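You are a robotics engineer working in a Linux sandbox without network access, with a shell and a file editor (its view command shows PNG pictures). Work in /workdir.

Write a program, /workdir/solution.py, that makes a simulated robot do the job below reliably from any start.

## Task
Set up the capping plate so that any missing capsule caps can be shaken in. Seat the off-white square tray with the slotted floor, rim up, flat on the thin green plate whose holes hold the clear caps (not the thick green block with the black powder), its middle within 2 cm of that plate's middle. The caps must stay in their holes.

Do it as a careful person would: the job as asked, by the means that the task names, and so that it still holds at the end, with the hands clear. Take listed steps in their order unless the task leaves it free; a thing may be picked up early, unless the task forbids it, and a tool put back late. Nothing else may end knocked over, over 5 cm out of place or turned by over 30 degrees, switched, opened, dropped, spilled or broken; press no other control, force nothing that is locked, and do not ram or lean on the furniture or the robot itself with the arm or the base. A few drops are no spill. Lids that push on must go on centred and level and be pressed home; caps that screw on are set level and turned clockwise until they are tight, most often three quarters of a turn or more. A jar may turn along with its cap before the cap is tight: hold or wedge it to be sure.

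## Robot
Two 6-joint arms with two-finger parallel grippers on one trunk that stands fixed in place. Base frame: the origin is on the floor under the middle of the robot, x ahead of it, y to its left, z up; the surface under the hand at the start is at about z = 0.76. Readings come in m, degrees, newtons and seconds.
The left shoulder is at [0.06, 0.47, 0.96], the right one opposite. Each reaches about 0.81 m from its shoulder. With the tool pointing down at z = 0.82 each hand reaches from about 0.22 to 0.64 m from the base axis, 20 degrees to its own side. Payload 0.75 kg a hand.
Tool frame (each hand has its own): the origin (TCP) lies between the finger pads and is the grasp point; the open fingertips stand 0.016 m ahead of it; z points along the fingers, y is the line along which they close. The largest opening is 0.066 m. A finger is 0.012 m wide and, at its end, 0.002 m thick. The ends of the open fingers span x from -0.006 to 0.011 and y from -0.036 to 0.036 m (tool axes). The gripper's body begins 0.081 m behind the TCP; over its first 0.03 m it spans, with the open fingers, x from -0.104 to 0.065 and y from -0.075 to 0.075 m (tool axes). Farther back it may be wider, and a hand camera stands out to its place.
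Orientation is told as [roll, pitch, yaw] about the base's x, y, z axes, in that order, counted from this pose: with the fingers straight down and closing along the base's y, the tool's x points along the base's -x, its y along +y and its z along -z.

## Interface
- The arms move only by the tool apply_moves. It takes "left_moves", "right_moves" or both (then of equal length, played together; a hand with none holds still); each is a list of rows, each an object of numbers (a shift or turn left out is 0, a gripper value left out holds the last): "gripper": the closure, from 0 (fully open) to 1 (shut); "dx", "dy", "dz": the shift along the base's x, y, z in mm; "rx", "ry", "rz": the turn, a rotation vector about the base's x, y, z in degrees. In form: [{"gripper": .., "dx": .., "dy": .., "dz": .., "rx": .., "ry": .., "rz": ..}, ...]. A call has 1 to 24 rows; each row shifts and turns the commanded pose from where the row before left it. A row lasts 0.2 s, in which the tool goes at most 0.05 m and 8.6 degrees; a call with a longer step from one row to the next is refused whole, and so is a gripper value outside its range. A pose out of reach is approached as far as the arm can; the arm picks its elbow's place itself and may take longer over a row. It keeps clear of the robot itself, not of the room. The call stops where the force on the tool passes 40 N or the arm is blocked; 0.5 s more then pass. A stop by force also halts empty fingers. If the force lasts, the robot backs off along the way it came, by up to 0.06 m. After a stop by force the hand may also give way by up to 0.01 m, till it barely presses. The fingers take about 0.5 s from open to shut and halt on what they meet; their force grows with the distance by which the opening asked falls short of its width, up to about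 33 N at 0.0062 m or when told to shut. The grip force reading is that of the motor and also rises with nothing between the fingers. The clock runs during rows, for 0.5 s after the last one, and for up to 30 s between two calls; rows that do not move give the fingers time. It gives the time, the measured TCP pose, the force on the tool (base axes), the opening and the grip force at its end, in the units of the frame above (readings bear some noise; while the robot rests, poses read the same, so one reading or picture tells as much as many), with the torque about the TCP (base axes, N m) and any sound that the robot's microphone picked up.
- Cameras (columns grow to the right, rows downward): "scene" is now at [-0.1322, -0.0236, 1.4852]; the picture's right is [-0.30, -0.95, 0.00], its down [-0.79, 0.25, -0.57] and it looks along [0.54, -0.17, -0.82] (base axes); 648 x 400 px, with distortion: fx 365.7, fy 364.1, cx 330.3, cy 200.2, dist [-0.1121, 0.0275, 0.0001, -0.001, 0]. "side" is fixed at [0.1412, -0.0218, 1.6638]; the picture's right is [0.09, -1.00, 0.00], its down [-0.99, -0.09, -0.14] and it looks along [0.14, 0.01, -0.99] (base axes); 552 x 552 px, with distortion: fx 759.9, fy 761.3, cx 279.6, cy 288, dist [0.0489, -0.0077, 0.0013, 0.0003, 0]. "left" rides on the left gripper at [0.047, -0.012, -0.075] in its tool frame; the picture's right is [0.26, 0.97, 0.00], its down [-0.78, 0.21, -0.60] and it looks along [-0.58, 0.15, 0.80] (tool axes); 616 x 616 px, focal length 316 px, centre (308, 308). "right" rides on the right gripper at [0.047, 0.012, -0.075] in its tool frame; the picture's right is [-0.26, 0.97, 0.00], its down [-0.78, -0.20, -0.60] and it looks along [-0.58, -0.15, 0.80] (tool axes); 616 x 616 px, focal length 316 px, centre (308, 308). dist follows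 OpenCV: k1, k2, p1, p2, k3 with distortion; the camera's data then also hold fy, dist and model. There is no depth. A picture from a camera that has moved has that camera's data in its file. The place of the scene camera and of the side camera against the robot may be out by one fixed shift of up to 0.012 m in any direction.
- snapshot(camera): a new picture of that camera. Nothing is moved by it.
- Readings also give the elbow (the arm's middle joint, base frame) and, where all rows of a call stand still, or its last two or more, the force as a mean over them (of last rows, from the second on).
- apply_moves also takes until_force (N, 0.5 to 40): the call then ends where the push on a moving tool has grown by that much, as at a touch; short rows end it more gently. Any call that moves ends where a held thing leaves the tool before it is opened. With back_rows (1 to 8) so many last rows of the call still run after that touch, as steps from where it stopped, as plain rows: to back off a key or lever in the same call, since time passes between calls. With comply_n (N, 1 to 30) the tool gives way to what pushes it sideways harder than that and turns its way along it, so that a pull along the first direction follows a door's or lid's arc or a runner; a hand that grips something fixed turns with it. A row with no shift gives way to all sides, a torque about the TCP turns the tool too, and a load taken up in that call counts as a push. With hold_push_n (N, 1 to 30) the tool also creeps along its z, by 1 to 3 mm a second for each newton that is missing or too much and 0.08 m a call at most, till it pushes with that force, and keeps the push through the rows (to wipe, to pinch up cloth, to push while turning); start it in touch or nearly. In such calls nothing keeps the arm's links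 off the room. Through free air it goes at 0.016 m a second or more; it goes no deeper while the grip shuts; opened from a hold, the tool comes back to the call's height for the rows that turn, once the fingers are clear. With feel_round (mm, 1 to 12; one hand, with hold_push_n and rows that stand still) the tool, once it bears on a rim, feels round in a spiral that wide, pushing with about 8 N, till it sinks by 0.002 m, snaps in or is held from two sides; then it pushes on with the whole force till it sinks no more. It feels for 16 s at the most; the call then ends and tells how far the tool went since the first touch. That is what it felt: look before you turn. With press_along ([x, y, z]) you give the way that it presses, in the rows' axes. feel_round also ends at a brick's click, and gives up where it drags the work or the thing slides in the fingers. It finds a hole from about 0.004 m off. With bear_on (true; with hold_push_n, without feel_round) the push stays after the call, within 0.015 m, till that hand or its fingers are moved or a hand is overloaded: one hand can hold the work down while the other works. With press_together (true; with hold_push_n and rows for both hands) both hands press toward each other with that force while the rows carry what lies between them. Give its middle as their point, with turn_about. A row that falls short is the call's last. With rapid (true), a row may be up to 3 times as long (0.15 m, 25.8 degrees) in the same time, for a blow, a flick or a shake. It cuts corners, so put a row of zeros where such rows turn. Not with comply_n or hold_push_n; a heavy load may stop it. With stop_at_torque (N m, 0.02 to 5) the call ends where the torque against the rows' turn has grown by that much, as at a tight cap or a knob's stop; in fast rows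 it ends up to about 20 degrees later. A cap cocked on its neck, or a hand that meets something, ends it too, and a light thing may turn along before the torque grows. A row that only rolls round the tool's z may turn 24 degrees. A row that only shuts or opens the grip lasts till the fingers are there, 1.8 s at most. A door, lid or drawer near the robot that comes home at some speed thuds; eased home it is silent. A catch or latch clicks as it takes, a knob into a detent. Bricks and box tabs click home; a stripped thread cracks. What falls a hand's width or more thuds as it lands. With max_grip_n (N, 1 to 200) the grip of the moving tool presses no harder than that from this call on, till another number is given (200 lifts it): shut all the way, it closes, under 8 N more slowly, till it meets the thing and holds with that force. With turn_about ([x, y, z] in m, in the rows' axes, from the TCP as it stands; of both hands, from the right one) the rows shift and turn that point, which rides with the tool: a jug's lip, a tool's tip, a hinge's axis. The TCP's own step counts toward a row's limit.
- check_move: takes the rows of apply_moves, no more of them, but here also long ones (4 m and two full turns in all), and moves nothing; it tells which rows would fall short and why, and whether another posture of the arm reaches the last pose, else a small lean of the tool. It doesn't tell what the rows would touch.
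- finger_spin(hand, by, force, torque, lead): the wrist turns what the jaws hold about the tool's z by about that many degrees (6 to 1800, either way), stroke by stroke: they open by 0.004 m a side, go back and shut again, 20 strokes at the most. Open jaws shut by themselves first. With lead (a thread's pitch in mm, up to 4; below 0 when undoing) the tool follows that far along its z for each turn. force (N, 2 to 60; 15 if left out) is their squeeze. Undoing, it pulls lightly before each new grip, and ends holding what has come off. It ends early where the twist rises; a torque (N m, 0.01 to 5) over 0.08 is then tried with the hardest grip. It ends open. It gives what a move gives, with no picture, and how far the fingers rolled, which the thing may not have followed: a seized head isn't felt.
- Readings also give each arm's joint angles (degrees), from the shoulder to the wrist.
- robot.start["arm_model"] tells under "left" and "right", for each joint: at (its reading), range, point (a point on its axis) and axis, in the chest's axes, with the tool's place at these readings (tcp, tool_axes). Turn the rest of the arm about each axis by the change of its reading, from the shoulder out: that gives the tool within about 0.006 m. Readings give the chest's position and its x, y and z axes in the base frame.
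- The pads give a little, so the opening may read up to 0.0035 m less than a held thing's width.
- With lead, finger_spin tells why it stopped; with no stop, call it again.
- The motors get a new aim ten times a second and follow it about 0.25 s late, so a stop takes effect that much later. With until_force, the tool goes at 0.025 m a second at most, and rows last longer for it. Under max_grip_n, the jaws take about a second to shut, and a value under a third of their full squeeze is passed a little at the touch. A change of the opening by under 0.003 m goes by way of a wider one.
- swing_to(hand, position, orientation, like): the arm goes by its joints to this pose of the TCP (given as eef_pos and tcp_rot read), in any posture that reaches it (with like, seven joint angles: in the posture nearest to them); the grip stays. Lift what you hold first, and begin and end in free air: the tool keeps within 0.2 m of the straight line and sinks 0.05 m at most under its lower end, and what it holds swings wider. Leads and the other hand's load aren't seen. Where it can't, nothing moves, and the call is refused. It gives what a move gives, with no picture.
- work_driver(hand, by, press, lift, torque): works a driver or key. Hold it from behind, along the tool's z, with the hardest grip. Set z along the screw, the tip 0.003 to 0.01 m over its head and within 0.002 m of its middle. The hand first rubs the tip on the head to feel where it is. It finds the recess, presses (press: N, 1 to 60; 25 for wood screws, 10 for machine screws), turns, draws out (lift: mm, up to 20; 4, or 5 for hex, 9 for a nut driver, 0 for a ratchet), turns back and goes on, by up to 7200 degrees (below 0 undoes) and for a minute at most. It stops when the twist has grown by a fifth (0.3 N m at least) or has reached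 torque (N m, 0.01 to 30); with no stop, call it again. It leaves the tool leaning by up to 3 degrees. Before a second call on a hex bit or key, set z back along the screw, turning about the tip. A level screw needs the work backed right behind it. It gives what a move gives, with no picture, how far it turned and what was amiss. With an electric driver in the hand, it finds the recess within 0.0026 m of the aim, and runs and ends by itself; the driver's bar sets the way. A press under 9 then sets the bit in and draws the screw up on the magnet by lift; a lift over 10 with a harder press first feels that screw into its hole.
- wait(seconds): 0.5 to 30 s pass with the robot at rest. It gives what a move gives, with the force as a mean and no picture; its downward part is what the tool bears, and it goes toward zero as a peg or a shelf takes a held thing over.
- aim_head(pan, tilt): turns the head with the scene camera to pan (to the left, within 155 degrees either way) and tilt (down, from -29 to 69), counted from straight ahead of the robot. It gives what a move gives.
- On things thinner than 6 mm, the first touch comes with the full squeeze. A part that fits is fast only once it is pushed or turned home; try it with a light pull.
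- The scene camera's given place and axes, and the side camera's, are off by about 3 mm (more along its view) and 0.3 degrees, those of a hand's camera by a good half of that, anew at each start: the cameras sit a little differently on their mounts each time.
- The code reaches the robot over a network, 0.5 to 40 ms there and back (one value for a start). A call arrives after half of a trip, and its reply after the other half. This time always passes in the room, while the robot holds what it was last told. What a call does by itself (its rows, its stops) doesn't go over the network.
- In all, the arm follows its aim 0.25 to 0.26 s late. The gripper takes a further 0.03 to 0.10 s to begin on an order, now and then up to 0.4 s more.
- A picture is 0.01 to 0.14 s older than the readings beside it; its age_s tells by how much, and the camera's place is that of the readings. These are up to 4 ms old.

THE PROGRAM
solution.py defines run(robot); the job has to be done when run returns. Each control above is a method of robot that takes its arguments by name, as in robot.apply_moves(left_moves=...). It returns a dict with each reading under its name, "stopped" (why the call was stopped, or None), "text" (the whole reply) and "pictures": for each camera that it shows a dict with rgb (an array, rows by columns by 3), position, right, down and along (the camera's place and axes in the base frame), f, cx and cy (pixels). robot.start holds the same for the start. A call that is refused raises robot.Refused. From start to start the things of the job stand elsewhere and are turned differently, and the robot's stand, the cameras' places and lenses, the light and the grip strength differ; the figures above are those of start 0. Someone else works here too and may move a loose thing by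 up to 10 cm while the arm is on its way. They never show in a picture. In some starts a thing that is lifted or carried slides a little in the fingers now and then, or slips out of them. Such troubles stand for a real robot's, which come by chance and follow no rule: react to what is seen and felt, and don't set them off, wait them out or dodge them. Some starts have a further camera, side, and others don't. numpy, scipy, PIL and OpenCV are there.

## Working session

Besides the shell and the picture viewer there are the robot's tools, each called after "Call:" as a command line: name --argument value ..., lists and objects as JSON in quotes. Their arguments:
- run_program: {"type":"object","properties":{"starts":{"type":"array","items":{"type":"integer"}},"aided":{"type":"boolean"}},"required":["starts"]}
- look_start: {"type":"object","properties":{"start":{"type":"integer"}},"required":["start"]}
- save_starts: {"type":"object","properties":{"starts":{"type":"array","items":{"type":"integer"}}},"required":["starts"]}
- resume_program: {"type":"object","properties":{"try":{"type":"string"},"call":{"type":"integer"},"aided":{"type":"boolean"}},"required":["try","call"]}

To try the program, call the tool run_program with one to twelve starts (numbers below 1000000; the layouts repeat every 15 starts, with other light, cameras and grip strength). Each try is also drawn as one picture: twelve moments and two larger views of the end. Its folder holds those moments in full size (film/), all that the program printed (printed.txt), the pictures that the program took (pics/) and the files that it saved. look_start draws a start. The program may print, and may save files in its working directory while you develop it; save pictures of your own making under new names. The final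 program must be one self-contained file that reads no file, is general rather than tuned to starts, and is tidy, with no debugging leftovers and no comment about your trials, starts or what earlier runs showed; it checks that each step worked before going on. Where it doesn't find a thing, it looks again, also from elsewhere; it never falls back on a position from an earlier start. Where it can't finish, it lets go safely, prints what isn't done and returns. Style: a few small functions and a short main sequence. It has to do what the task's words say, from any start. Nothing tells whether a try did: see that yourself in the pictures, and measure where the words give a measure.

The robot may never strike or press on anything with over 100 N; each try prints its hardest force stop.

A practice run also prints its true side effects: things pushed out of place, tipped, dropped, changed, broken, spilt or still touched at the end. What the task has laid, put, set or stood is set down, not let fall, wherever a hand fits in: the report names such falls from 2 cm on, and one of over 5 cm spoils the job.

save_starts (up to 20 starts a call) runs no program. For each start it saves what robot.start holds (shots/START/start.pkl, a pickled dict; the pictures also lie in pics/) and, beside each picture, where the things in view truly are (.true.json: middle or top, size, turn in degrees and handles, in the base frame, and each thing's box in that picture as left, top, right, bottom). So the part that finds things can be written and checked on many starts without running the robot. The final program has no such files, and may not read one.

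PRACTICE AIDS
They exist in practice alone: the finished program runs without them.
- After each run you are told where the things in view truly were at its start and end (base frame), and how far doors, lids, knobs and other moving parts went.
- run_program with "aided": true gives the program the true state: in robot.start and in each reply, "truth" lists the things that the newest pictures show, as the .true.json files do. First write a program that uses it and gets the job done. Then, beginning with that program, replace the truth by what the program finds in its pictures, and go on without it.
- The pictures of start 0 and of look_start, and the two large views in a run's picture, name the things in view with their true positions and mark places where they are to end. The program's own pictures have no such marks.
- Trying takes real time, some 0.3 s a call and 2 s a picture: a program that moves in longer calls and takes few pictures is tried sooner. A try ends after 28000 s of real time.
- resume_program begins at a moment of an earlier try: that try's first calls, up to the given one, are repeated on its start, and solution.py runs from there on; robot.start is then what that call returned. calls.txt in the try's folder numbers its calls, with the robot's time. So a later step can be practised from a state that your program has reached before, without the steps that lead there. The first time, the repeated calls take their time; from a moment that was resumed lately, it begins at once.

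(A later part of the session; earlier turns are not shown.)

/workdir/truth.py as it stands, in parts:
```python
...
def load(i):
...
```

View /workdir/view/left0.png

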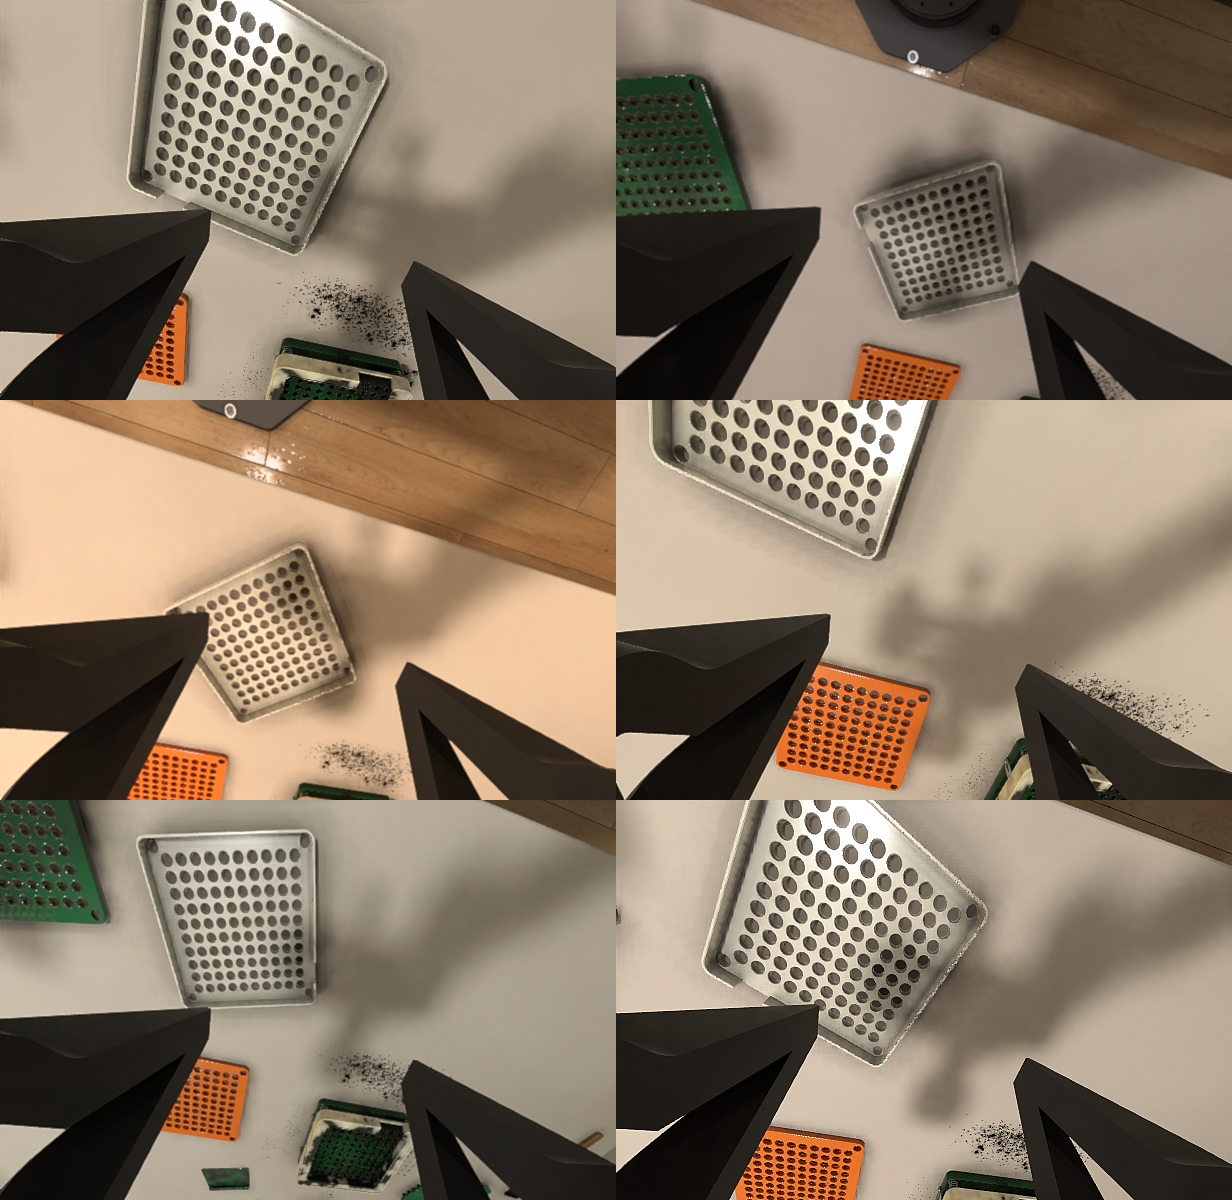

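View /workdir/view/right0.png

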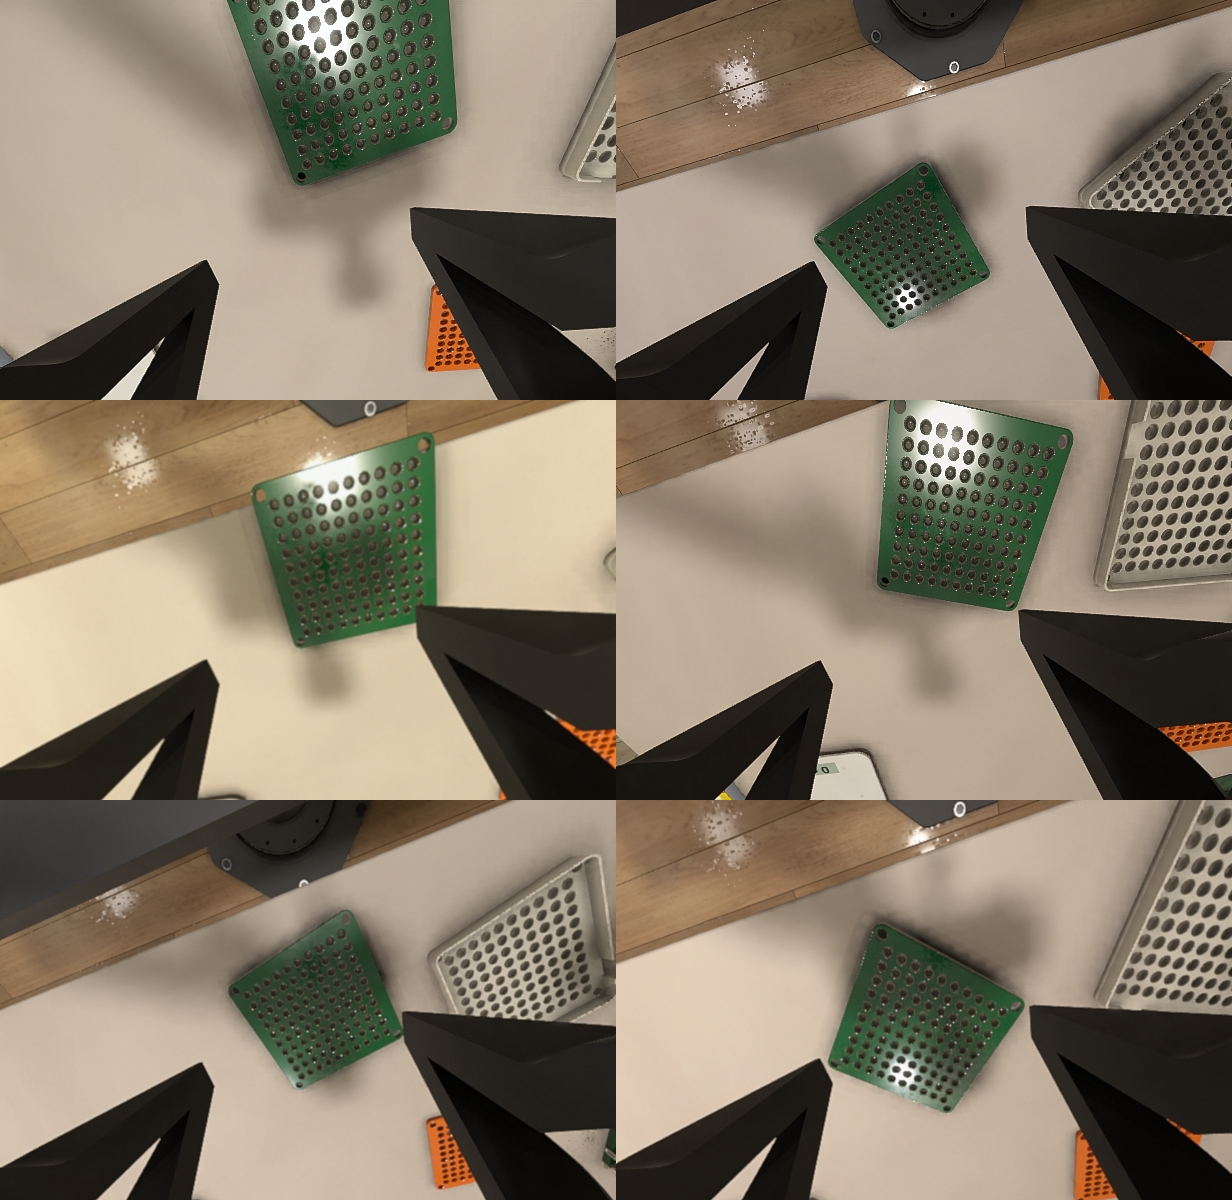

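```bash
cd /workdir; cat > geo.py <<'E'
import numpy as np, cv2
def project(pic, P):
    P=np.asarray(P,float); d=P-np.asarray(pic['position'])
    z=d@np.asarray(pic['along']); x=d@np.asarray(pic['right'])/z; y=d@np.asarray(pic['down'])/z
    if 'dist' in pic:
        k1,k2,p1,p2,k3=pic['dist']; r2=x*x+y*y; g=1+r2*(k1+r2*(k2+r2*k3))
        x,y=x*g+2*p1*x*y+p2*(r2+2*x*x), y*g+p1*(r2+2*y*y)+2*p2*x*y
    return np.stack([pic['f']*x+pic['cx'], pic.get('fy',pic['f'])*y+pic['cy']],-1)
def rect(pic,c,yaw,z,half=0.1,res=0.0003):
    n=int(2*half/res); u=(np.arange(n)-(n-1)/2)*res
    U,V=np.meshgrid(u,-u); a=np.radians(yaw)
    P=np.stack([c[0]+U*np.cos(a)-V*np.sin(a), c[1]+U*np.sin(a)+V*np.cos(a), np.full_like(U,z)],-1)
    uv=project(pic,P).astype(np.float32)
    return cv2.remap(pic['rgb'],uv[...,0],uv[...,1],cv2.INTER_CUBIC)
E
python3 -c "
from geo import *; from truth import load
ims=[]
for i,cam in [(4,'left'),(5,'left'),(0,'left'),(0,'side')]:
    s,th,_=load(i); t=th['capsule shaker tray']
    ims.append(rect(s['pictures'][cam],t['centre'],t['yaw'],0.768))
cv2.imwrite('view/a.png',np.vstack([np.hstack(ims[:2]),np.hstack(ims[2:])])[...,::-1])
im=load(0)[0]['pictures']['left']['rgb'][0:280,110:400]
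im2=load(3)[0]['pictures']['right']['rgb'][0:280,326:616]
cv2.imwrite('view/b.png',cv2.resize(np.hstack([im,im2]),None,fx=3,fy=3,interpolation=cv2.INTER_CUBIC)[...,::-1])
"
```

```text
(no output)
```

View /workdir/view/a.png

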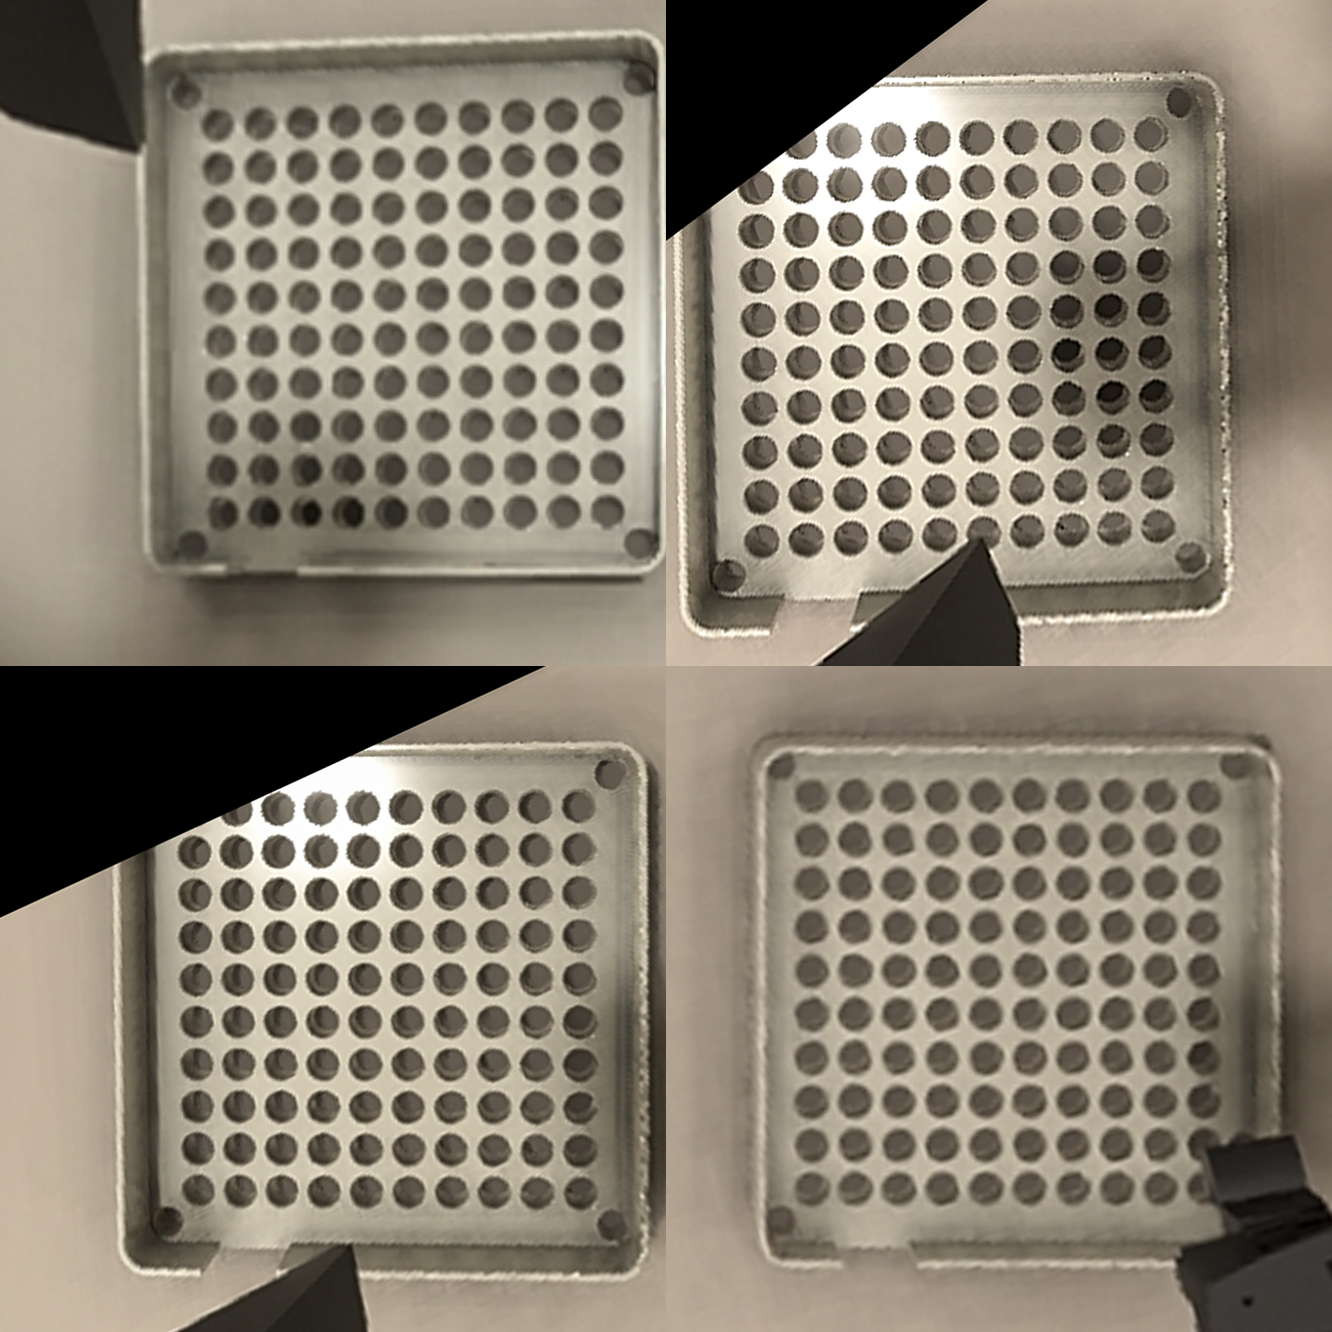

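View /workdir/view/b.png

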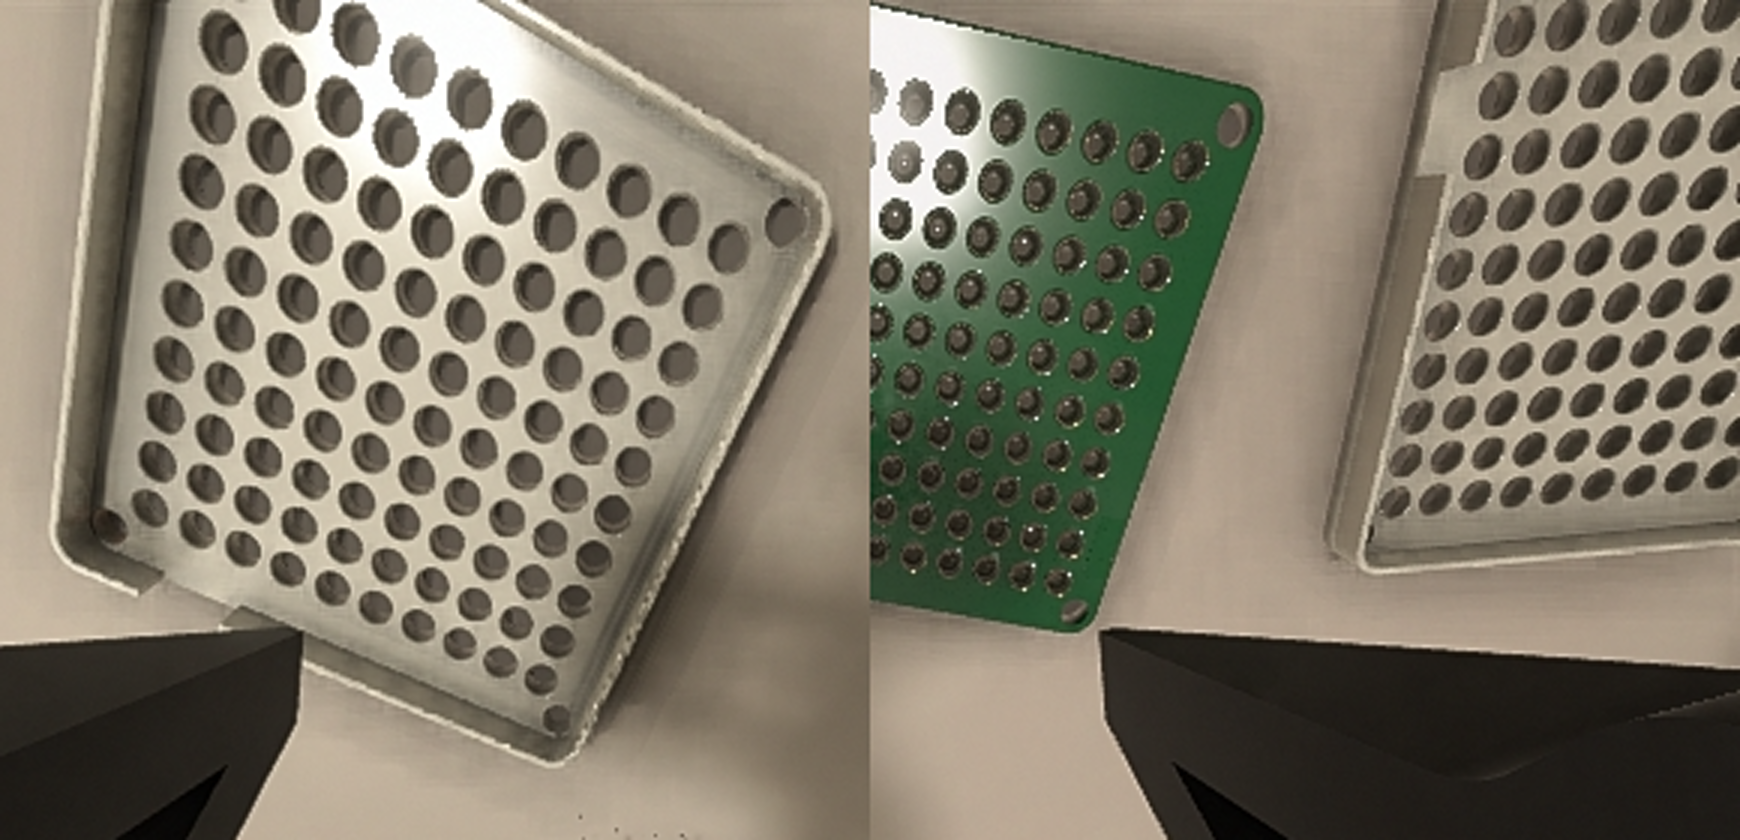

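```bash
cd /workdir; cat > solution.py <<'E'
import numpy as np, pickle
from scipy.spatial.transform import Rotation as Rot
R0=np.diag([-1.,1,-1])
def pose(r,h):
    return np.array(r[h+'_eef_pos']), Rot.from_euler('xyz',r[h+'_tcp_rot'],degrees=True).as_matrix()@R0
def Rz(a): return Rot.from_euler('z',a,degrees=True).as_matrix()
def run(robot):
    st={'r':robot.start}; log=[]
    cmd={h:pose(robot.start,h) for h in ('left','right')}
    def show(tag,h):
        r=st['r']; print(tag,'t',r['t'],'cmd',cmd[h][0].round(4),'pos',r[h+'_eef_pos'],r[h+'_tcp_rot'],'F',r[h+'_force'],'T',r[h+'_torque'],'w',r[h+'_gripper_width'],r[h+'_grip_force'],r['stopped'],list(r.get('pictures',{})))
        for t in r.get('truth',[]) or []:
            if 'tray' in t['name']: print('    ',t)
    def go(h,p,R,step=0.03,tag='',**kw):
        d=np.array(p)-cmd[h][0]; rv=Rot.from_matrix(R@cmd[h][1].T).as_rotvec(degrees=True)
        n=int(max(1,np.ceil(np.linalg.norm(d)/step),np.ceil(np.linalg.norm(rv)/8)))
        row=dict(zip(['dx','dy','dz','rx','ry','rz'],map(float,np.r_[d*1000/n,rv/n])))
        st['r']=robot.apply_moves(**{h+'_moves':[row]*n},**kw); cmd[h]=(np.array(p),R); show(tag,h)
    def grip(h,g):
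        st['r']=robot.apply_moves(**{h+'_moves':[{'gripper':g}]*3}); show('grip',h)
    def snap(c,tag):
        r=robot.snapshot(camera=c); log.append((tag,c,r)); 
        for t in r.get('truth',[]) or []:
            if 'tray' in t['name']: print('  snap',tag,t)
    T={t['name']:t for t in robot.start['truth']}
    c=np.array(T['capsule shaker tray']['centre']); yaw=(T['capsule shaker tray']['yaw']+45)%90-45
    g=np.array(T['capping plate face']['top']); gy=(T['capping plate face']['yaw']+45)%90-45
    R=Rz(yaw)@R0; n=Rz(yaw)@[0,1,0]
    go('left',[c[0],c[1],0.96],R,tag='look'); print(st['r']['text']); snap('left','look')
    w=c+n*0.075
    go('left',[w[0],w[1],0.86],R,tag='pre'); snap('left','pre')
    go('left',[w[0],w[1],0.82],R,tag='pre2',step=0.01); snap('left','pre2')
    go('right',[0.33,-0.12,0.88],Rz(80)@Rot.from_euler('y',-25,degrees=True).as_matrix()@R0,tag='watch'); snap('right','watch')
    grip('left',0.5)
    for k in range(10):
        go('left',[w[0],w[1],0.816-0.004*k],R,tag='down',step=0.004)
        if st['r']['left_force'][2]>8: break
    snap('left','down'); snap('right','down')
    grip('left',1.0); snap('left','shut'); snap('right','shut')
    p=cmd['left'][0]
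    go('left',p+[0,0,0.04],R,tag='lift',step=0.01); snap('left','lift'); snap('right','lift')
    go('right',[0.33,-0.25,0.88],cmd['right'][1],tag='watch'); snap('right','watch2')
    R2=Rz(gy)@R0; w=g+Rz(gy)@[0,0.075,0]
    go('left',[w[0],w[1],p[2]+0.045],R2,tag='carry',step=0.02); snap('left','carry'); snap('right','carry')
    for k in range(9):
        go('left',[w[0],w[1],p[2]+0.041-0.004*k],R2,tag='down',step=0.004)
    snap('left','set'); snap('right','set')
    grip('left',0.5); snap('right','open')
    go('left',cmd['left'][0]+[0,0,0.08],R2,tag='up'); snap('left','end'); snap('right','end')
    pickle.dump(log,open('log.pkl','wb'))
E
```

```text
(no output)
```

Call:
run_program --starts '[4]' --aided true

```text
start 4: the program ran to its end; ended at 36 s after 48 calls; force stops 0; side effects: none; picture: runs/002_start4/film.png
truly, at the start (base frame, m): capsule shaker tray middle [0.381, 0.181, 0.774], turned -164.0 degrees; capping plate face top [0.35, -0.039, 0.772], turned -168.0 degrees; capsule cap middle [0.283, -0.006, 0.77], turned -90.0 degrees; capsule cap middle [0.335, -0.062, 0.77], turned -145.0 degrees; capsule cap middle [0.337, -0.009, 0.77], turned -11.0 degrees; capsule cap middle [0.334, 0.004, 0.77], turned 96.0 degrees; capsule cap middle [0.352, -0.019, 0.77], turned -141.0 degrees; capsule cap middle [0.332, 0.017, 0.77], turned 87.0 degrees; capsule cap middle [0.35, -0.006, 0.77], turned -173.0 degrees; capsule cap middle [0.347, 0.007, 0.77], turned -68.0 degrees; capsule cap middle [0.344, 0.02, 0.77], turned -129.0 degrees; capsule cap middle [0.365, -0.016, 0.77], turned -71.0 degrees; capsule cap middle [0.368, -0.029, 0.77], turned -81.0 degrees; capsule cap middle [0.363, -0.003, 0.77], turned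 47.0 degrees; capping plate middle [0.35, -0.039, 0.766], turned -168.0 degrees; capsule cap middle [0.36, 0.01, 0.77], turned -58.0 degrees
truly, at the end (base frame, m): capsule shaker tray middle [0.352, -0.049, 0.788], turned -168.0 degrees; capping plate face top [0.349, -0.036, 0.772], turned -168.0 degrees; capsule cap middle [0.333, 0.007, 0.77], turned 99.0 degrees; capsule cap middle [0.346, 0.01, 0.77], turned -69.0 degrees; capsule cap middle [0.32, 0.005, 0.77], turned -52.0 degrees; capsule cap middle [0.359, 0.013, 0.77], turned -58.0 degrees; capsule cap middle [0.336, -0.005, 0.77], turned -11.0 degrees; capsule cap middle [0.308, 0.002, 0.77], turned -106.0 degrees; capsule cap middle [0.348, -0.003, 0.77], turned -173.0 degrees; capsule cap middle [0.323, -0.008, 0.77], turned -107.0 degrees; capsule cap middle [0.31, -0.011, 0.77], turned -114.0 degrees; capsule cap middle [0.295, -0.001, 0.77], turned 104.0 degrees; capsule cap middle [0.339, -0.018, 0.77], turned 84.0 degrees; capsule cap middle [0.351, -0.015, 0.77], turned -141.0 degrees; capsule cap middle [0.326, -0.021, 0.77], turned 153.0 degrees; capsule cap middle [0.297, -0.013, 0.77], turned 9.0 degrees
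truly, parts that move: sprung hole plate slides from 0 (shut) to 14 (open) mm: -0 at the start, -0 to -0 on the way, -0 at the end
apsule shaker tray', 'centre': [0.348, -0.043, 0.79], 'size': [0.153, 0.153, 0.028], 'yaw': -170.0, 'tilt': 1, 'foot_top_z': [0.775, 0.806]}
down t 31.5 cmd [0.3344 0.0344 0.797 ] pos [0.3348, 0.0357, 0.8046] [-0.6, -0.8, 12.0] F [1.1, -1.0, 10.6] T [0.25, 0.44, -0.03] w 0.0026 22.0 None []
     {'name': 'capsule shaker tray', 'centre': [0.348, -0.044, 0.789], 'size': [0.153, 0.153, 0.028], 'yaw': -171.0, 'tilt': 0, 'foot_top_z': [0.775, 0.804]}
down t 32.4 cmd [0.3344 0.0344 0.793 ] pos [0.3353, 0.035, 0.8046] [-0.8, -0.9, 11.9] F [3.8, -5.6, 16.0] T [0.35, 0.41, -0.07] w 0.0026 21.8 None []
     {'name': 'capsule shaker tray', 'centre': [0.349, -0.045, 0.79], 'size': [0.153, 0.153, 0.028], 'yaw': -171.0, 'tilt': 1, 'foot_top_z': [0.775, 0.805]}
down t 33.3 cmd [0.3344 0.0344 0.789 ] pos [0.3358, 0.0342, 0.8044] [-1.0, -1.1, 11.9] F [-0.1, 2.5, 18.0] T [0.34, 0.44, -0.06] w 0.0026 21.8 None []
     {'name': 'capsule shaker tray', 'centre': [0.349, -0.046, 0.791], 'size': [0.153, 0.153, 0.028], 'yaw': -171.0, 'tilt': 1, 'foot_top_z': [0.775, 0.806]}
  snap set {'name': 'capsule shaker tray', 'centre': [0.349, -0.046, 0.791], 'size': [0.153, 0.153, 0.028], 'yaw': -171.0, 'tilt': 1, 'foot_top_z': [0.775, 0.806]}
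  snap set {'name': 'capsule shaker tray', 'centre': [0.349, -0.046, 0.791], 'size': [0.153, 0.153, 0.028], 'yaw': -171.0, 'tilt': 1, 'foot_top_z': [0.775, 0.806]}
grip t 34.6 cmd [0.3344 0.0344 0.789 ] pos [0.336, 0.0338, 0.8042] [-1.1, -1.0, 11.9] F [-6.2, 10.0, 15.1] T [0.08, 0.04, -0.04] w 0.0328 0.1 None []
     {'name': 'capsule shaker tray', 'centre': [0.353, -0.061, 0.789], 'size': [0.153, 0.153, 0.028], 'yaw': -170.0, 'tilt': 0, 'foot_top_z': [0.775, 0.804]}
  snap open {'name': 'capsule shaker tray', 'centre': [0.353, -0.061, 0.789], 'size': [0.153, 0.153, 0.028], 'yaw': -170.0, 'tilt': 0, 'foot_top_z': [0.775, 0.804]}
up t 35.9 cmd [0.3344 0.0344 0.869 ] pos [0.3312, 0.0416, 0.8479] [2.5, 0.4, 12.0] F [2.7, -3.4, -6.5] T [-0.19, -0.09, 0.03] w 0.0332 0.0 None []
     {'name': 'capsule shaker tray', 'centre': [0.352, -0.049, 0.788], 'size': [0.153, 0.153, 0.028], 'yaw': -168.0, 'tilt': 2, 'foot_top_z': [0.772, 0.804]}
  snap end {'name': 'capsule shaker tray', 'centre': [0.352, -0.049, 0.788], 'size': [0.153, 0.153, 0.028], 'yaw': -168.0, 'tilt': 2, 'foot_top_z': [0.772, 0.804]}
  snap end {'name': 'capsule shaker tray', 'centre': [0.352, -0.049, 0.788], 'size': [0.153, 0.153, 0.028], 'yaw': -168.0, 'tilt': 2, 'foot_top_z': [0.772, 0.804]}
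```

```bash
cd /workdir; ls runs/002_start4 runs/002_start4/*/ | head -70; sed -e "s/{'name': 'capsule shaker tray', //; s/'size': \[0.153, 0.153, 0.028\], //" runs/002_start4/printed.txt | cut -c1-200 | head -120
```

```text
runs/002_start4:
calls.txt
film
film.png
log.pkl
pics
printed.txt
solution.py

runs/002_start4/film/:
00_0s.png
01_7s.png
02_7s.png
03_13s.png
04_19s.png
05_19s.png
06_25s.png
07_25s.png
08_31s.png
09_36s.png
10_36s.png
11_36s.png

runs/002_start4/pics/:
000_left.json
000_left.png
000_right.json
000_right.png
000_scene.json
000_scene.png
000_side.json
000_side.png
002_left.json
002_left.png
004_left.json
004_left.png
006_left.json
006_left.png
009_right.json
009_right.png
022_left.json
022_left.png
023_right.json
023_right.png
026_left.json
026_left.png
027_right.json
027_right.png
029_left.json
029_left.png
030_right.json
030_right.png
032_right.json
032_right.png
035_left.json
035_left.png
036_right.json
036_right.png
047_left.json
047_left.png
048_right.json
048_right.png
050_right.json
050_right.png
053_left.json
053_left.png
054_right.json
054_right.png
look t 1.6 cmd [0.381 0.181 0.96 ] pos [0.3797, 0.1832, 0.9652] [-0.4, -0.5, 16.0] F [0.8, 1.5, 4.2] T [0.15, 0.31, 0.02] w 0.0662 0.0 None []
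     'centre': [0.381, 0.181, 0.774], 'yaw': -164.0, 'tilt': 0, 'foot_top_z': [0.76, 0.788]}
t: 1.6
left_eef_pos: [0.3797, 0.1832, 0.9652]
left_tcp_rot: [-0.4, -0.5, 16.0]
left_force: [0.8, 1.5, 4.2]
left_torque: [0.15, 0.31, 0.02]
left_gripper_width: 0.0662
left_grip_force: 0.0
left_joint angles: [42.0, 15.1, 0.0, 88.3, -0.2, 76.1, 58.0]
left_elbow: [0.1607, 0.3801, 1.2334]
right_eef_pos: [0.2873, -0.0395, 1.0523]
right_tcp_rot: [-0.7, 0.2, 0.2]
right_force: [-0.9, -4.2, -3.4]
right_torque: [0.17, -0.01, 0.04]
right_gripper_width: 0.066
right_grip_force: 0.1
right_joint angles: [62.2, 28.3, 0.0, 50.9, -0.1, 101.5, 62.0]
right_elbow: [0.1502, -0.298, 1.1959]
left joints allow a turn about the tool's z of: [230.0, -110.0]
chest position: [0.0001, -0.0, 0.9599]
chest axes: [[1.0, 0.0, 0.0], [0.0, 1.0, 0.0], [0.0, 0.0, 1.0]]
head pan, tilt: [7.0, 52.6]
  snap look 'centre': [0.381, 0.181, 0.774], 'yaw': -164.0, 'tilt': 0, 'foot_top_z': [0.76, 0.788]}
pre t 3.1 cmd [0.3603 0.2531 0.86  ] pos [0.355, 0.2526, 0.8551] [0.8, 0.5, 16.0] F [10.3, -8.5, -3.4] T [0.11, 0.24, 0.09] w 0.0662 0.1 None []
     'centre': [0.381, 0.181, 0.774], 'yaw': -164.0, 'tilt': 0, 'foot_top_z': [0.76, 0.788]}
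  snap pre 'centre': [0.381, 0.181, 0.774], 'yaw': -164.0, 'tilt': 0, 'foot_top_z': [0.76, 0.788]}
pre2 t 4.6 cmd [0.3603 0.2531 0.82  ] pos [0.3592, 0.2518, 0.8267] [-0.6, -0.6, 16.0] F [1.8, -2.8, 7.0] T [0.14, 0.31, 0.1] w 0.0662 0.0 None []
     'centre': [0.381, 0.181, 0.774], 'yaw': -164.0, 'tilt': 0, 'foot_top_z': [0.76, 0.788]}
  snap pre2 'centre': [0.381, 0.181, 0.774], 'yaw': -164.0, 'tilt': 0, 'foot_top_z': [0.76, 0.788]}
watch t 7.3 cmd [ 0.33 -0.12  0.88] pos [0.3286, -0.1211, 0.8869] [1.6, -25.0, 80.0] F [5.3, 5.5, 3.0] T [-0.18, 0.23, 0.16] w 0.066 0.1 None []
     'centre': [0.381, 0.181, 0.774], 'yaw': -164.0, 'tilt': 0, 'foot_top_z': [0.76, 0.788]}
  snap watch 'centre': [0.381, 0.181, 0.774], 'yaw': -164.0, 'tilt': 0, 'foot_top_z': [0.76, 0.788]}
grip t 8.7 cmd [0.3603 0.2531 0.82  ] pos [0.3587, 0.2536, 0.8252] [-0.3, -0.8, 16.0] F [2.9, -1.5, 4.8] T [0.15, 0.34, 0.01] w 0.033 0.1 None []
     'centre': [0.381, 0.181, 0.774], 'yaw': -164.0, 'tilt': 0, 'foot_top_z': [0.76, 0.788]}
down t 9.6 cmd [0.3603 0.2531 0.816 ] pos [0.3596, 0.2531, 0.822] [-0.5, -0.9, 16.0] F [2.0, -2.4, 5.9] T [0.15, 0.33, 0.06] w 0.033 0.1 None []
     'centre': [0.381, 0.181, 0.774], 'yaw': -164.0, 'tilt': 0, 'foot_top_z': [0.76, 0.788]}
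down t 10.5 cmd [0.3603 0.2531 0.812 ] pos [0.3592, 0.2532, 0.8179] [-0.4, -0.9, 16.0] F [2.2, -1.1, 6.7] T [0.11, 0.35, 0.04] w 0.033 0.1 None []
     'centre': [0.381, 0.181, 0.774], 'yaw': -164.0, 'tilt': 0, 'foot_top_z': [0.76, 0.788]}
down t 11.4 cmd [0.3603 0.2531 0.808 ] pos [0.3595, 0.2529, 0.8137] [-0.5, -0.9, 16.0] F [0.6, -1.4, 4.8] T [0.16, 0.29, 0.05] w 0.033 0.1 None []
     'centre': [0.381, 0.181, 0.774], 'yaw': -164.0, 'tilt': 0, 'foot_top_z': [0.76, 0.788]}
down t 12.3 cmd [0.3603 0.2531 0.804 ] pos [0.3594, 0.253, 0.8094] [-0.4, -0.9, 16.0] F [2.7, -1.7, 6.0] T [0.13, 0.32, 0.03] w 0.033 0.1 None []
     'centre': [0.381, 0.181, 0.774], 'yaw': -164.0, 'tilt': 0, 'foot_top_z': [0.76, 0.788]}
down t 13.2 cmd [0.3603 0.2531 0.8   ] pos [0.3596, 0.2529, 0.806] [-0.4, -0.9, 16.0] F [2.4, -2.0, 6.6] T [0.18, 0.29, 0.09] w 0.033 0.1 None []
     'centre': [0.381, 0.181, 0.774], 'yaw': -164.0, 'tilt': 0, 'foot_top_z': [0.76, 0.788]}
down t 14.1 cmd [0.3603 0.2531 0.796 ] pos [0.3595, 0.253, 0.8017] [-0.4, -0.9, 16.0] F [0.9, -0.8, 5.6] T [0.18, 0.3, 0.11] w 0.033 0.1 None []
     'centre': [0.381, 0.181, 0.774], 'yaw': -164.0, 'tilt': 0, 'foot_top_z': [0.76, 0.788]}
down t 15.0 cmd [0.3603 0.2531 0.792 ] pos [0.3597, 0.2529, 0.7977] [-0.4, -0.9, 16.0] F [1.4, -2.0, 6.1] T [0.17, 0.31, 0.06] w 0.033 0.0 None []
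     'centre': [0.381, 0.181, 0.774], 'yaw': -164.0, 'tilt': 0, 'foot_top_z': [0.76, 0.788]}
down t 15.9 cmd [0.3603 0.2531 0.788 ] pos [0.3599, 0.2527, 0.7936] [-0.4, -0.9, 16.0] F [2.3, -2.0, 4.8] T [0.14, 0.31, 0.05] w 0.033 0.1 None []
     'centre': [0.381, 0.181, 0.774], 'yaw': -164.0, 'tilt': 0, 'foot_top_z': [0.76, 0.788]}
down t 16.8 cmd [0.3603 0.2531 0.784 ] pos [0.3601, 0.2527, 0.7898] [-0.4, -0.9, 16.0] F [2.7, -2.2, 6.0] T [0.19, 0.36, 0.05] w 0.033 0.1 None []
     'centre': [0.381, 0.181, 0.774], 'yaw': -164.0, 'tilt': 0, 'foot_top_z': [0.76, 0.788]}
down t 17.7 cmd [0.3603 0.2531 0.78  ] pos [0.3603, 0.2524, 0.7874] [-0.6, -1.0, 16.0] F [2.1, -0.8, 10.9] T [0.05, 0.37, 0.04] w 0.0325 0.1 None []
     'centre': [0.381, 0.181, 0.774], 'yaw': -164.0, 'tilt': 0, 'foot_top_z': [0.76, 0.788]}
  snap down 'centre': [0.381, 0.181, 0.774], 'yaw': -164.0, 'tilt': 0, 'foot_top_z': [0.76, 0.788]}
  snap down 'centre': [0.381, 0.181, 0.774], 'yaw': -164.0, 'tilt': 0, 'foot_top_z': [0.76, 0.788]}
grip t 19.1 cmd [0.3603 0.2531 0.78  ] pos [0.3608, 0.2524, 0.7874] [-0.7, -1.1, 16.4] F [1.1, -1.4, 12.8] T [-0.01, 0.26, 0.08] w 0.0117 22.1 None []
     'centre': [0.38, 0.18, 0.774], 'yaw': -165.0, 'tilt': 0, 'foot_top_z': [0.76, 0.788]}
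  snap shut 'centre': [0.38, 0.18, 0.774], 'yaw': -165.0, 'tilt': 0, 'foot_top_z': [0.76, 0.788]}
  snap shut 'centre': [0.38, 0.18, 0.774], 'yaw': -165.0, 'tilt': 0, 'foot_top_z': [0.76, 0.788]}
lift t 20.6 cmd [0.3603 0.2531 0.82  ] pos [0.3522, 0.2596, 0.8083] [1.7, 0.7, 16.0] F [-1.6, 1.0, -10.8] T [-0.06, -0.24, -0.04] w 0.0026 22.2 None []
     'centre': [0.371, 0.183, 0.79], 'yaw': -167.0, 'tilt': 4, 'foot_top_z': [0.77, 0.81]}
  snap lift 'centre': [0.371, 0.183, 0.79], 'yaw': -167.0, 'tilt': 4, 'foot_top_z': [0.77, 0.81]}
  snap lift 'centre': [0.371, 0.183, 0.79], 'yaw': -167.0, 'tilt': 4, 'foot_top_z': [0.77, 0.81]}
watch t 22.2 cmd [ 0.33 -0.25  0.88] pos [0.3298, -0.2509, 0.8805] [2.4, -24.8, 79.6] F [12.7, 7.8, -5.7] T [-0.01, -0.36, -0.11] w 0.066 0.0 None []
     'centre': [0.371, 0.183, 0.79], 'yaw': -167.0, 'tilt': 4, 'foot_top_z': [0.771, 0.81]}
  snap watch2 'centre': [0.371, 0.183, 0.79], 'yaw': -167.0, 'tilt': 4, 'foot_top_z': [0.771, 0.81]}
carry t 25.1 cmd [0.3344 0.0344 0.825 ] pos [0.3329, 0.0407, 0.8223] [0.2, -0.3, 12.0] F [-10.1, 16.4, -0.3] T [-0.14, -0.15, -0.05] w 0.0026 21.1 None []
     'centre': [0.348, -0.039, 0.805], 'yaw': -170.0, 'tilt': 2, 'foot_top_z': [0.787, 0.822]}
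  snap carry 'centre': [0.348, -0.039, 0.805], 'yaw': -170.0, 'tilt': 2, 'foot_top_z': [0.787, 0.822]}
  snap carry 'centre': [0.348, -0.039, 0.805], 'yaw': -170.0, 'tilt': 2, 'foot_top_z': [0.787, 0.822]}
down t 26.0 cmd [0.3344 0.0344 0.821 ] pos [0.3326, 0.0405, 0.8195] [0.4, -0.3, 12.0] F [-6.2, 11.0, 2.5] T [0.45, 0.23, -0.02] w 0.0026 22.1 None []
     'centre': [0.347, -0.039, 0.802], 'yaw': -170.0, 'tilt': 2, 'foot_top_z': [0.784, 0.82]}
down t 26.9 cmd [0.3344 0.0344 0.817 ] pos [0.3331, 0.0396, 0.8152] [0.3, -0.3, 12.0] F [-5.7, 9.1, 2.0] T [0.44, 0.22, -0.04] w 0.0026 22.0 None []
     'centre': [0.347, -0.04, 0.797], 'yaw': -170.0, 'tilt': 2, 'foot_top_z': [0.78, 0.815]}
down t 27.9 cmd [0.3344 0.0344 0.813 ] pos [0.333, 0.0388, 0.8126] [0.2, -0.4, 12.0] F [-2.0, 5.0, 3.5] T [0.43, 0.24, -0.06] w 0.0026 21.6 None []
     'centre': [0.348, -0.041, 0.795], 'yaw': -170.0, 'tilt': 2, 'foot_top_z': [0.777, 0.813]}
down t 28.8 cmd [0.3344 0.0344 0.809 ] pos [0.333, 0.0376, 0.8094] [0.0, -0.4, 12.0] F [-0.3, 0.2, 3.0] T [0.47, 0.26, -0.03] w 0.0026 22.3 None []
     'centre': [0.347, -0.042, 0.792], 'yaw': -170.0, 'tilt': 2, 'foot_top_z': [0.775, 0.81]}
down t 29.7 cmd [0.3344 0.0344 0.805 ] pos [0.3337, 0.0368, 0.8065] [-0.2, -0.5, 12.0] F [-2.3, 3.8, 4.1] T [-0.06, 0.15, 0.01] w 0.0026 22.1 None []
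     'centre': [0.348, -0.043, 0.791], 'yaw': -170.0, 'tilt': 1, 'foot_top_z': [0.775, 0.807]}
down t 30.6 cmd [0.3344 0.0344 0.801 ] pos [0.3338, 0.0369, 0.8054] [-0.1, -0.5, 12.0] F [-3.3, 5.6, 6.6] T [0.18, 0.45, 0.02] w 0.0026 21.6 None []
     'centre': [0.348, -0.043, 0.79], 'yaw': -170.0, 'tilt': 1, 'foot_top_z': [0.775, 0.806]}
down t 31.5 cmd [0.3344 0.0344 0.797 ] pos [0.3348, 0.0357, 0.8046] [-0.6, -0.8, 12.0] F [1.1, -1.0, 10.6] T [0.25, 0.44, -0.03] w 0.0026 22.0 None []
     'centre': [0.348, -0.044, 0.789], 'yaw': -171.0, 'tilt': 0, 'foot_top_z': [0.775, 0.804]}
down t 32.4 cmd [0.3344 0.0344 0.793 ] pos [0.3353, 0.035, 0.8046] [-0.8, -0.9, 11.9] F [3.8, -5.6, 16.0] T [0.35, 0.41, -0.07] w 0.0026 21.8 None []
     'centre': [0.349, -0.045, 0.79], 'yaw': -171.0, 'tilt': 1, 'foot_top_z': [0.775, 0.805]}
down t 33.3 cmd [0.3344 0.0344 0.789 ] pos [0.3358, 0.0342, 0.8044] [-1.0, -1.1, 11.9] F [-0.1, 2.5, 18.0] T [0.34, 0.44, -0.06] w 0.0026 21.8 None []
     'centre': [0.349, -0.046, 0.791], 'yaw': -171.0, 'tilt': 1, 'foot_top_z': [0.775, 0.806]}
  snap set 'centre': [0.349, -0.046, 0.791], 'yaw': -171.0, 'tilt': 1, 'foot_top_z': [0.775, 0.806]}
  snap set 'centre': [0.349, -0.046, 0.791], 'yaw': -171.0, 'tilt': 1, 'foot_top_z': [0.775, 0.806]}
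grip t 34.6 cmd [0.3344 0.0344 0.789 ] pos [0.336, 0.0338, 0.8042] [-1.1, -1.0, 11.9] F [-6.2, 10.0, 15.1] T [0.08, 0.04, -0.04] w 0.0328 0.1 None []
     'centre': [0.353, -0.061, 0.789], 'yaw': -170.0, 'tilt': 0, 'foot_top_z': [0.775, 0.804]}
  snap open 'centre': [0.353, -0.061, 0.789], 'yaw': -170.0, 'tilt': 0, 'foot_top_z': [0.775, 0.804]}
up t 35.9 cmd [0.3344 0.0344 0.869 ] pos [0.3312, 0.0416, 0.8479] [2.5, 0.4, 12.0] F [2.7, -3.4, -6.5] T [-0.19, -0.09, 0.03] w 0.0332 0.0 None []
     'centre': [0.352, -0.049, 0.788], 'yaw': -168.0, 'tilt': 2, 'foot_top_z': [0.772, 0.804]}
  snap end 'centre': [0.352, -0.049, 0.788], 'yaw': -168.0, 'tilt': 2, 'foot_top_z': [0.772, 0.804]}
  snap end 'centre': [0.352, -0.049, 0.788], 'yaw': -168.0, 'tilt': 2, 'foot_top_z': [0.772, 0.804]}
```

View /workdir/runs/002_start4/film.png

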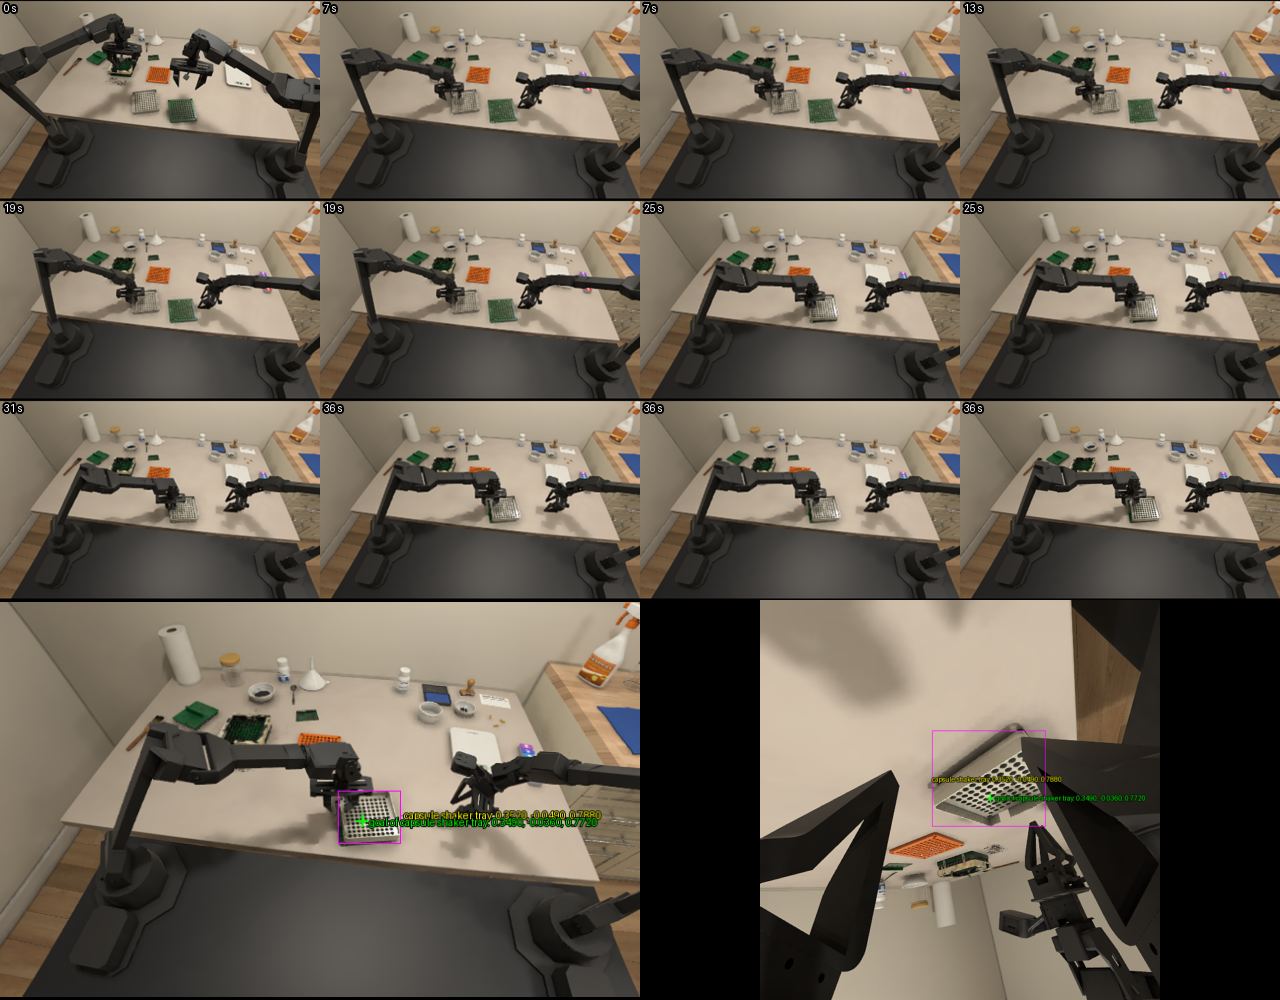

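```bash
cd /workdir; python3 -c "
import cv2, numpy as np
d='runs/002_start4/pics/'
L=[cv2.imread(d+n+'.png') for n in ['002_left','006_left','022_left','026_left','029_left','047_left']]
cv2.imwrite('view/a.png',np.vstack([np.hstack(L[:3]),np.hstack(L[3:])]))
L=[cv2.resize(cv2.imread(d+n+'.png')[140:400,200:500][::-1,::-1],None,fx=2,fy=2,interpolation=cv2.INTER_CUBIC) for n in ['023_right','027_right','030_right','036_right','048_right','054_right']]
cv2.imwrite('view/b.png',np.vstack([np.hstack(L[:3]),np.hstack(L[3:])]))
"
```

```text
(no output)
```

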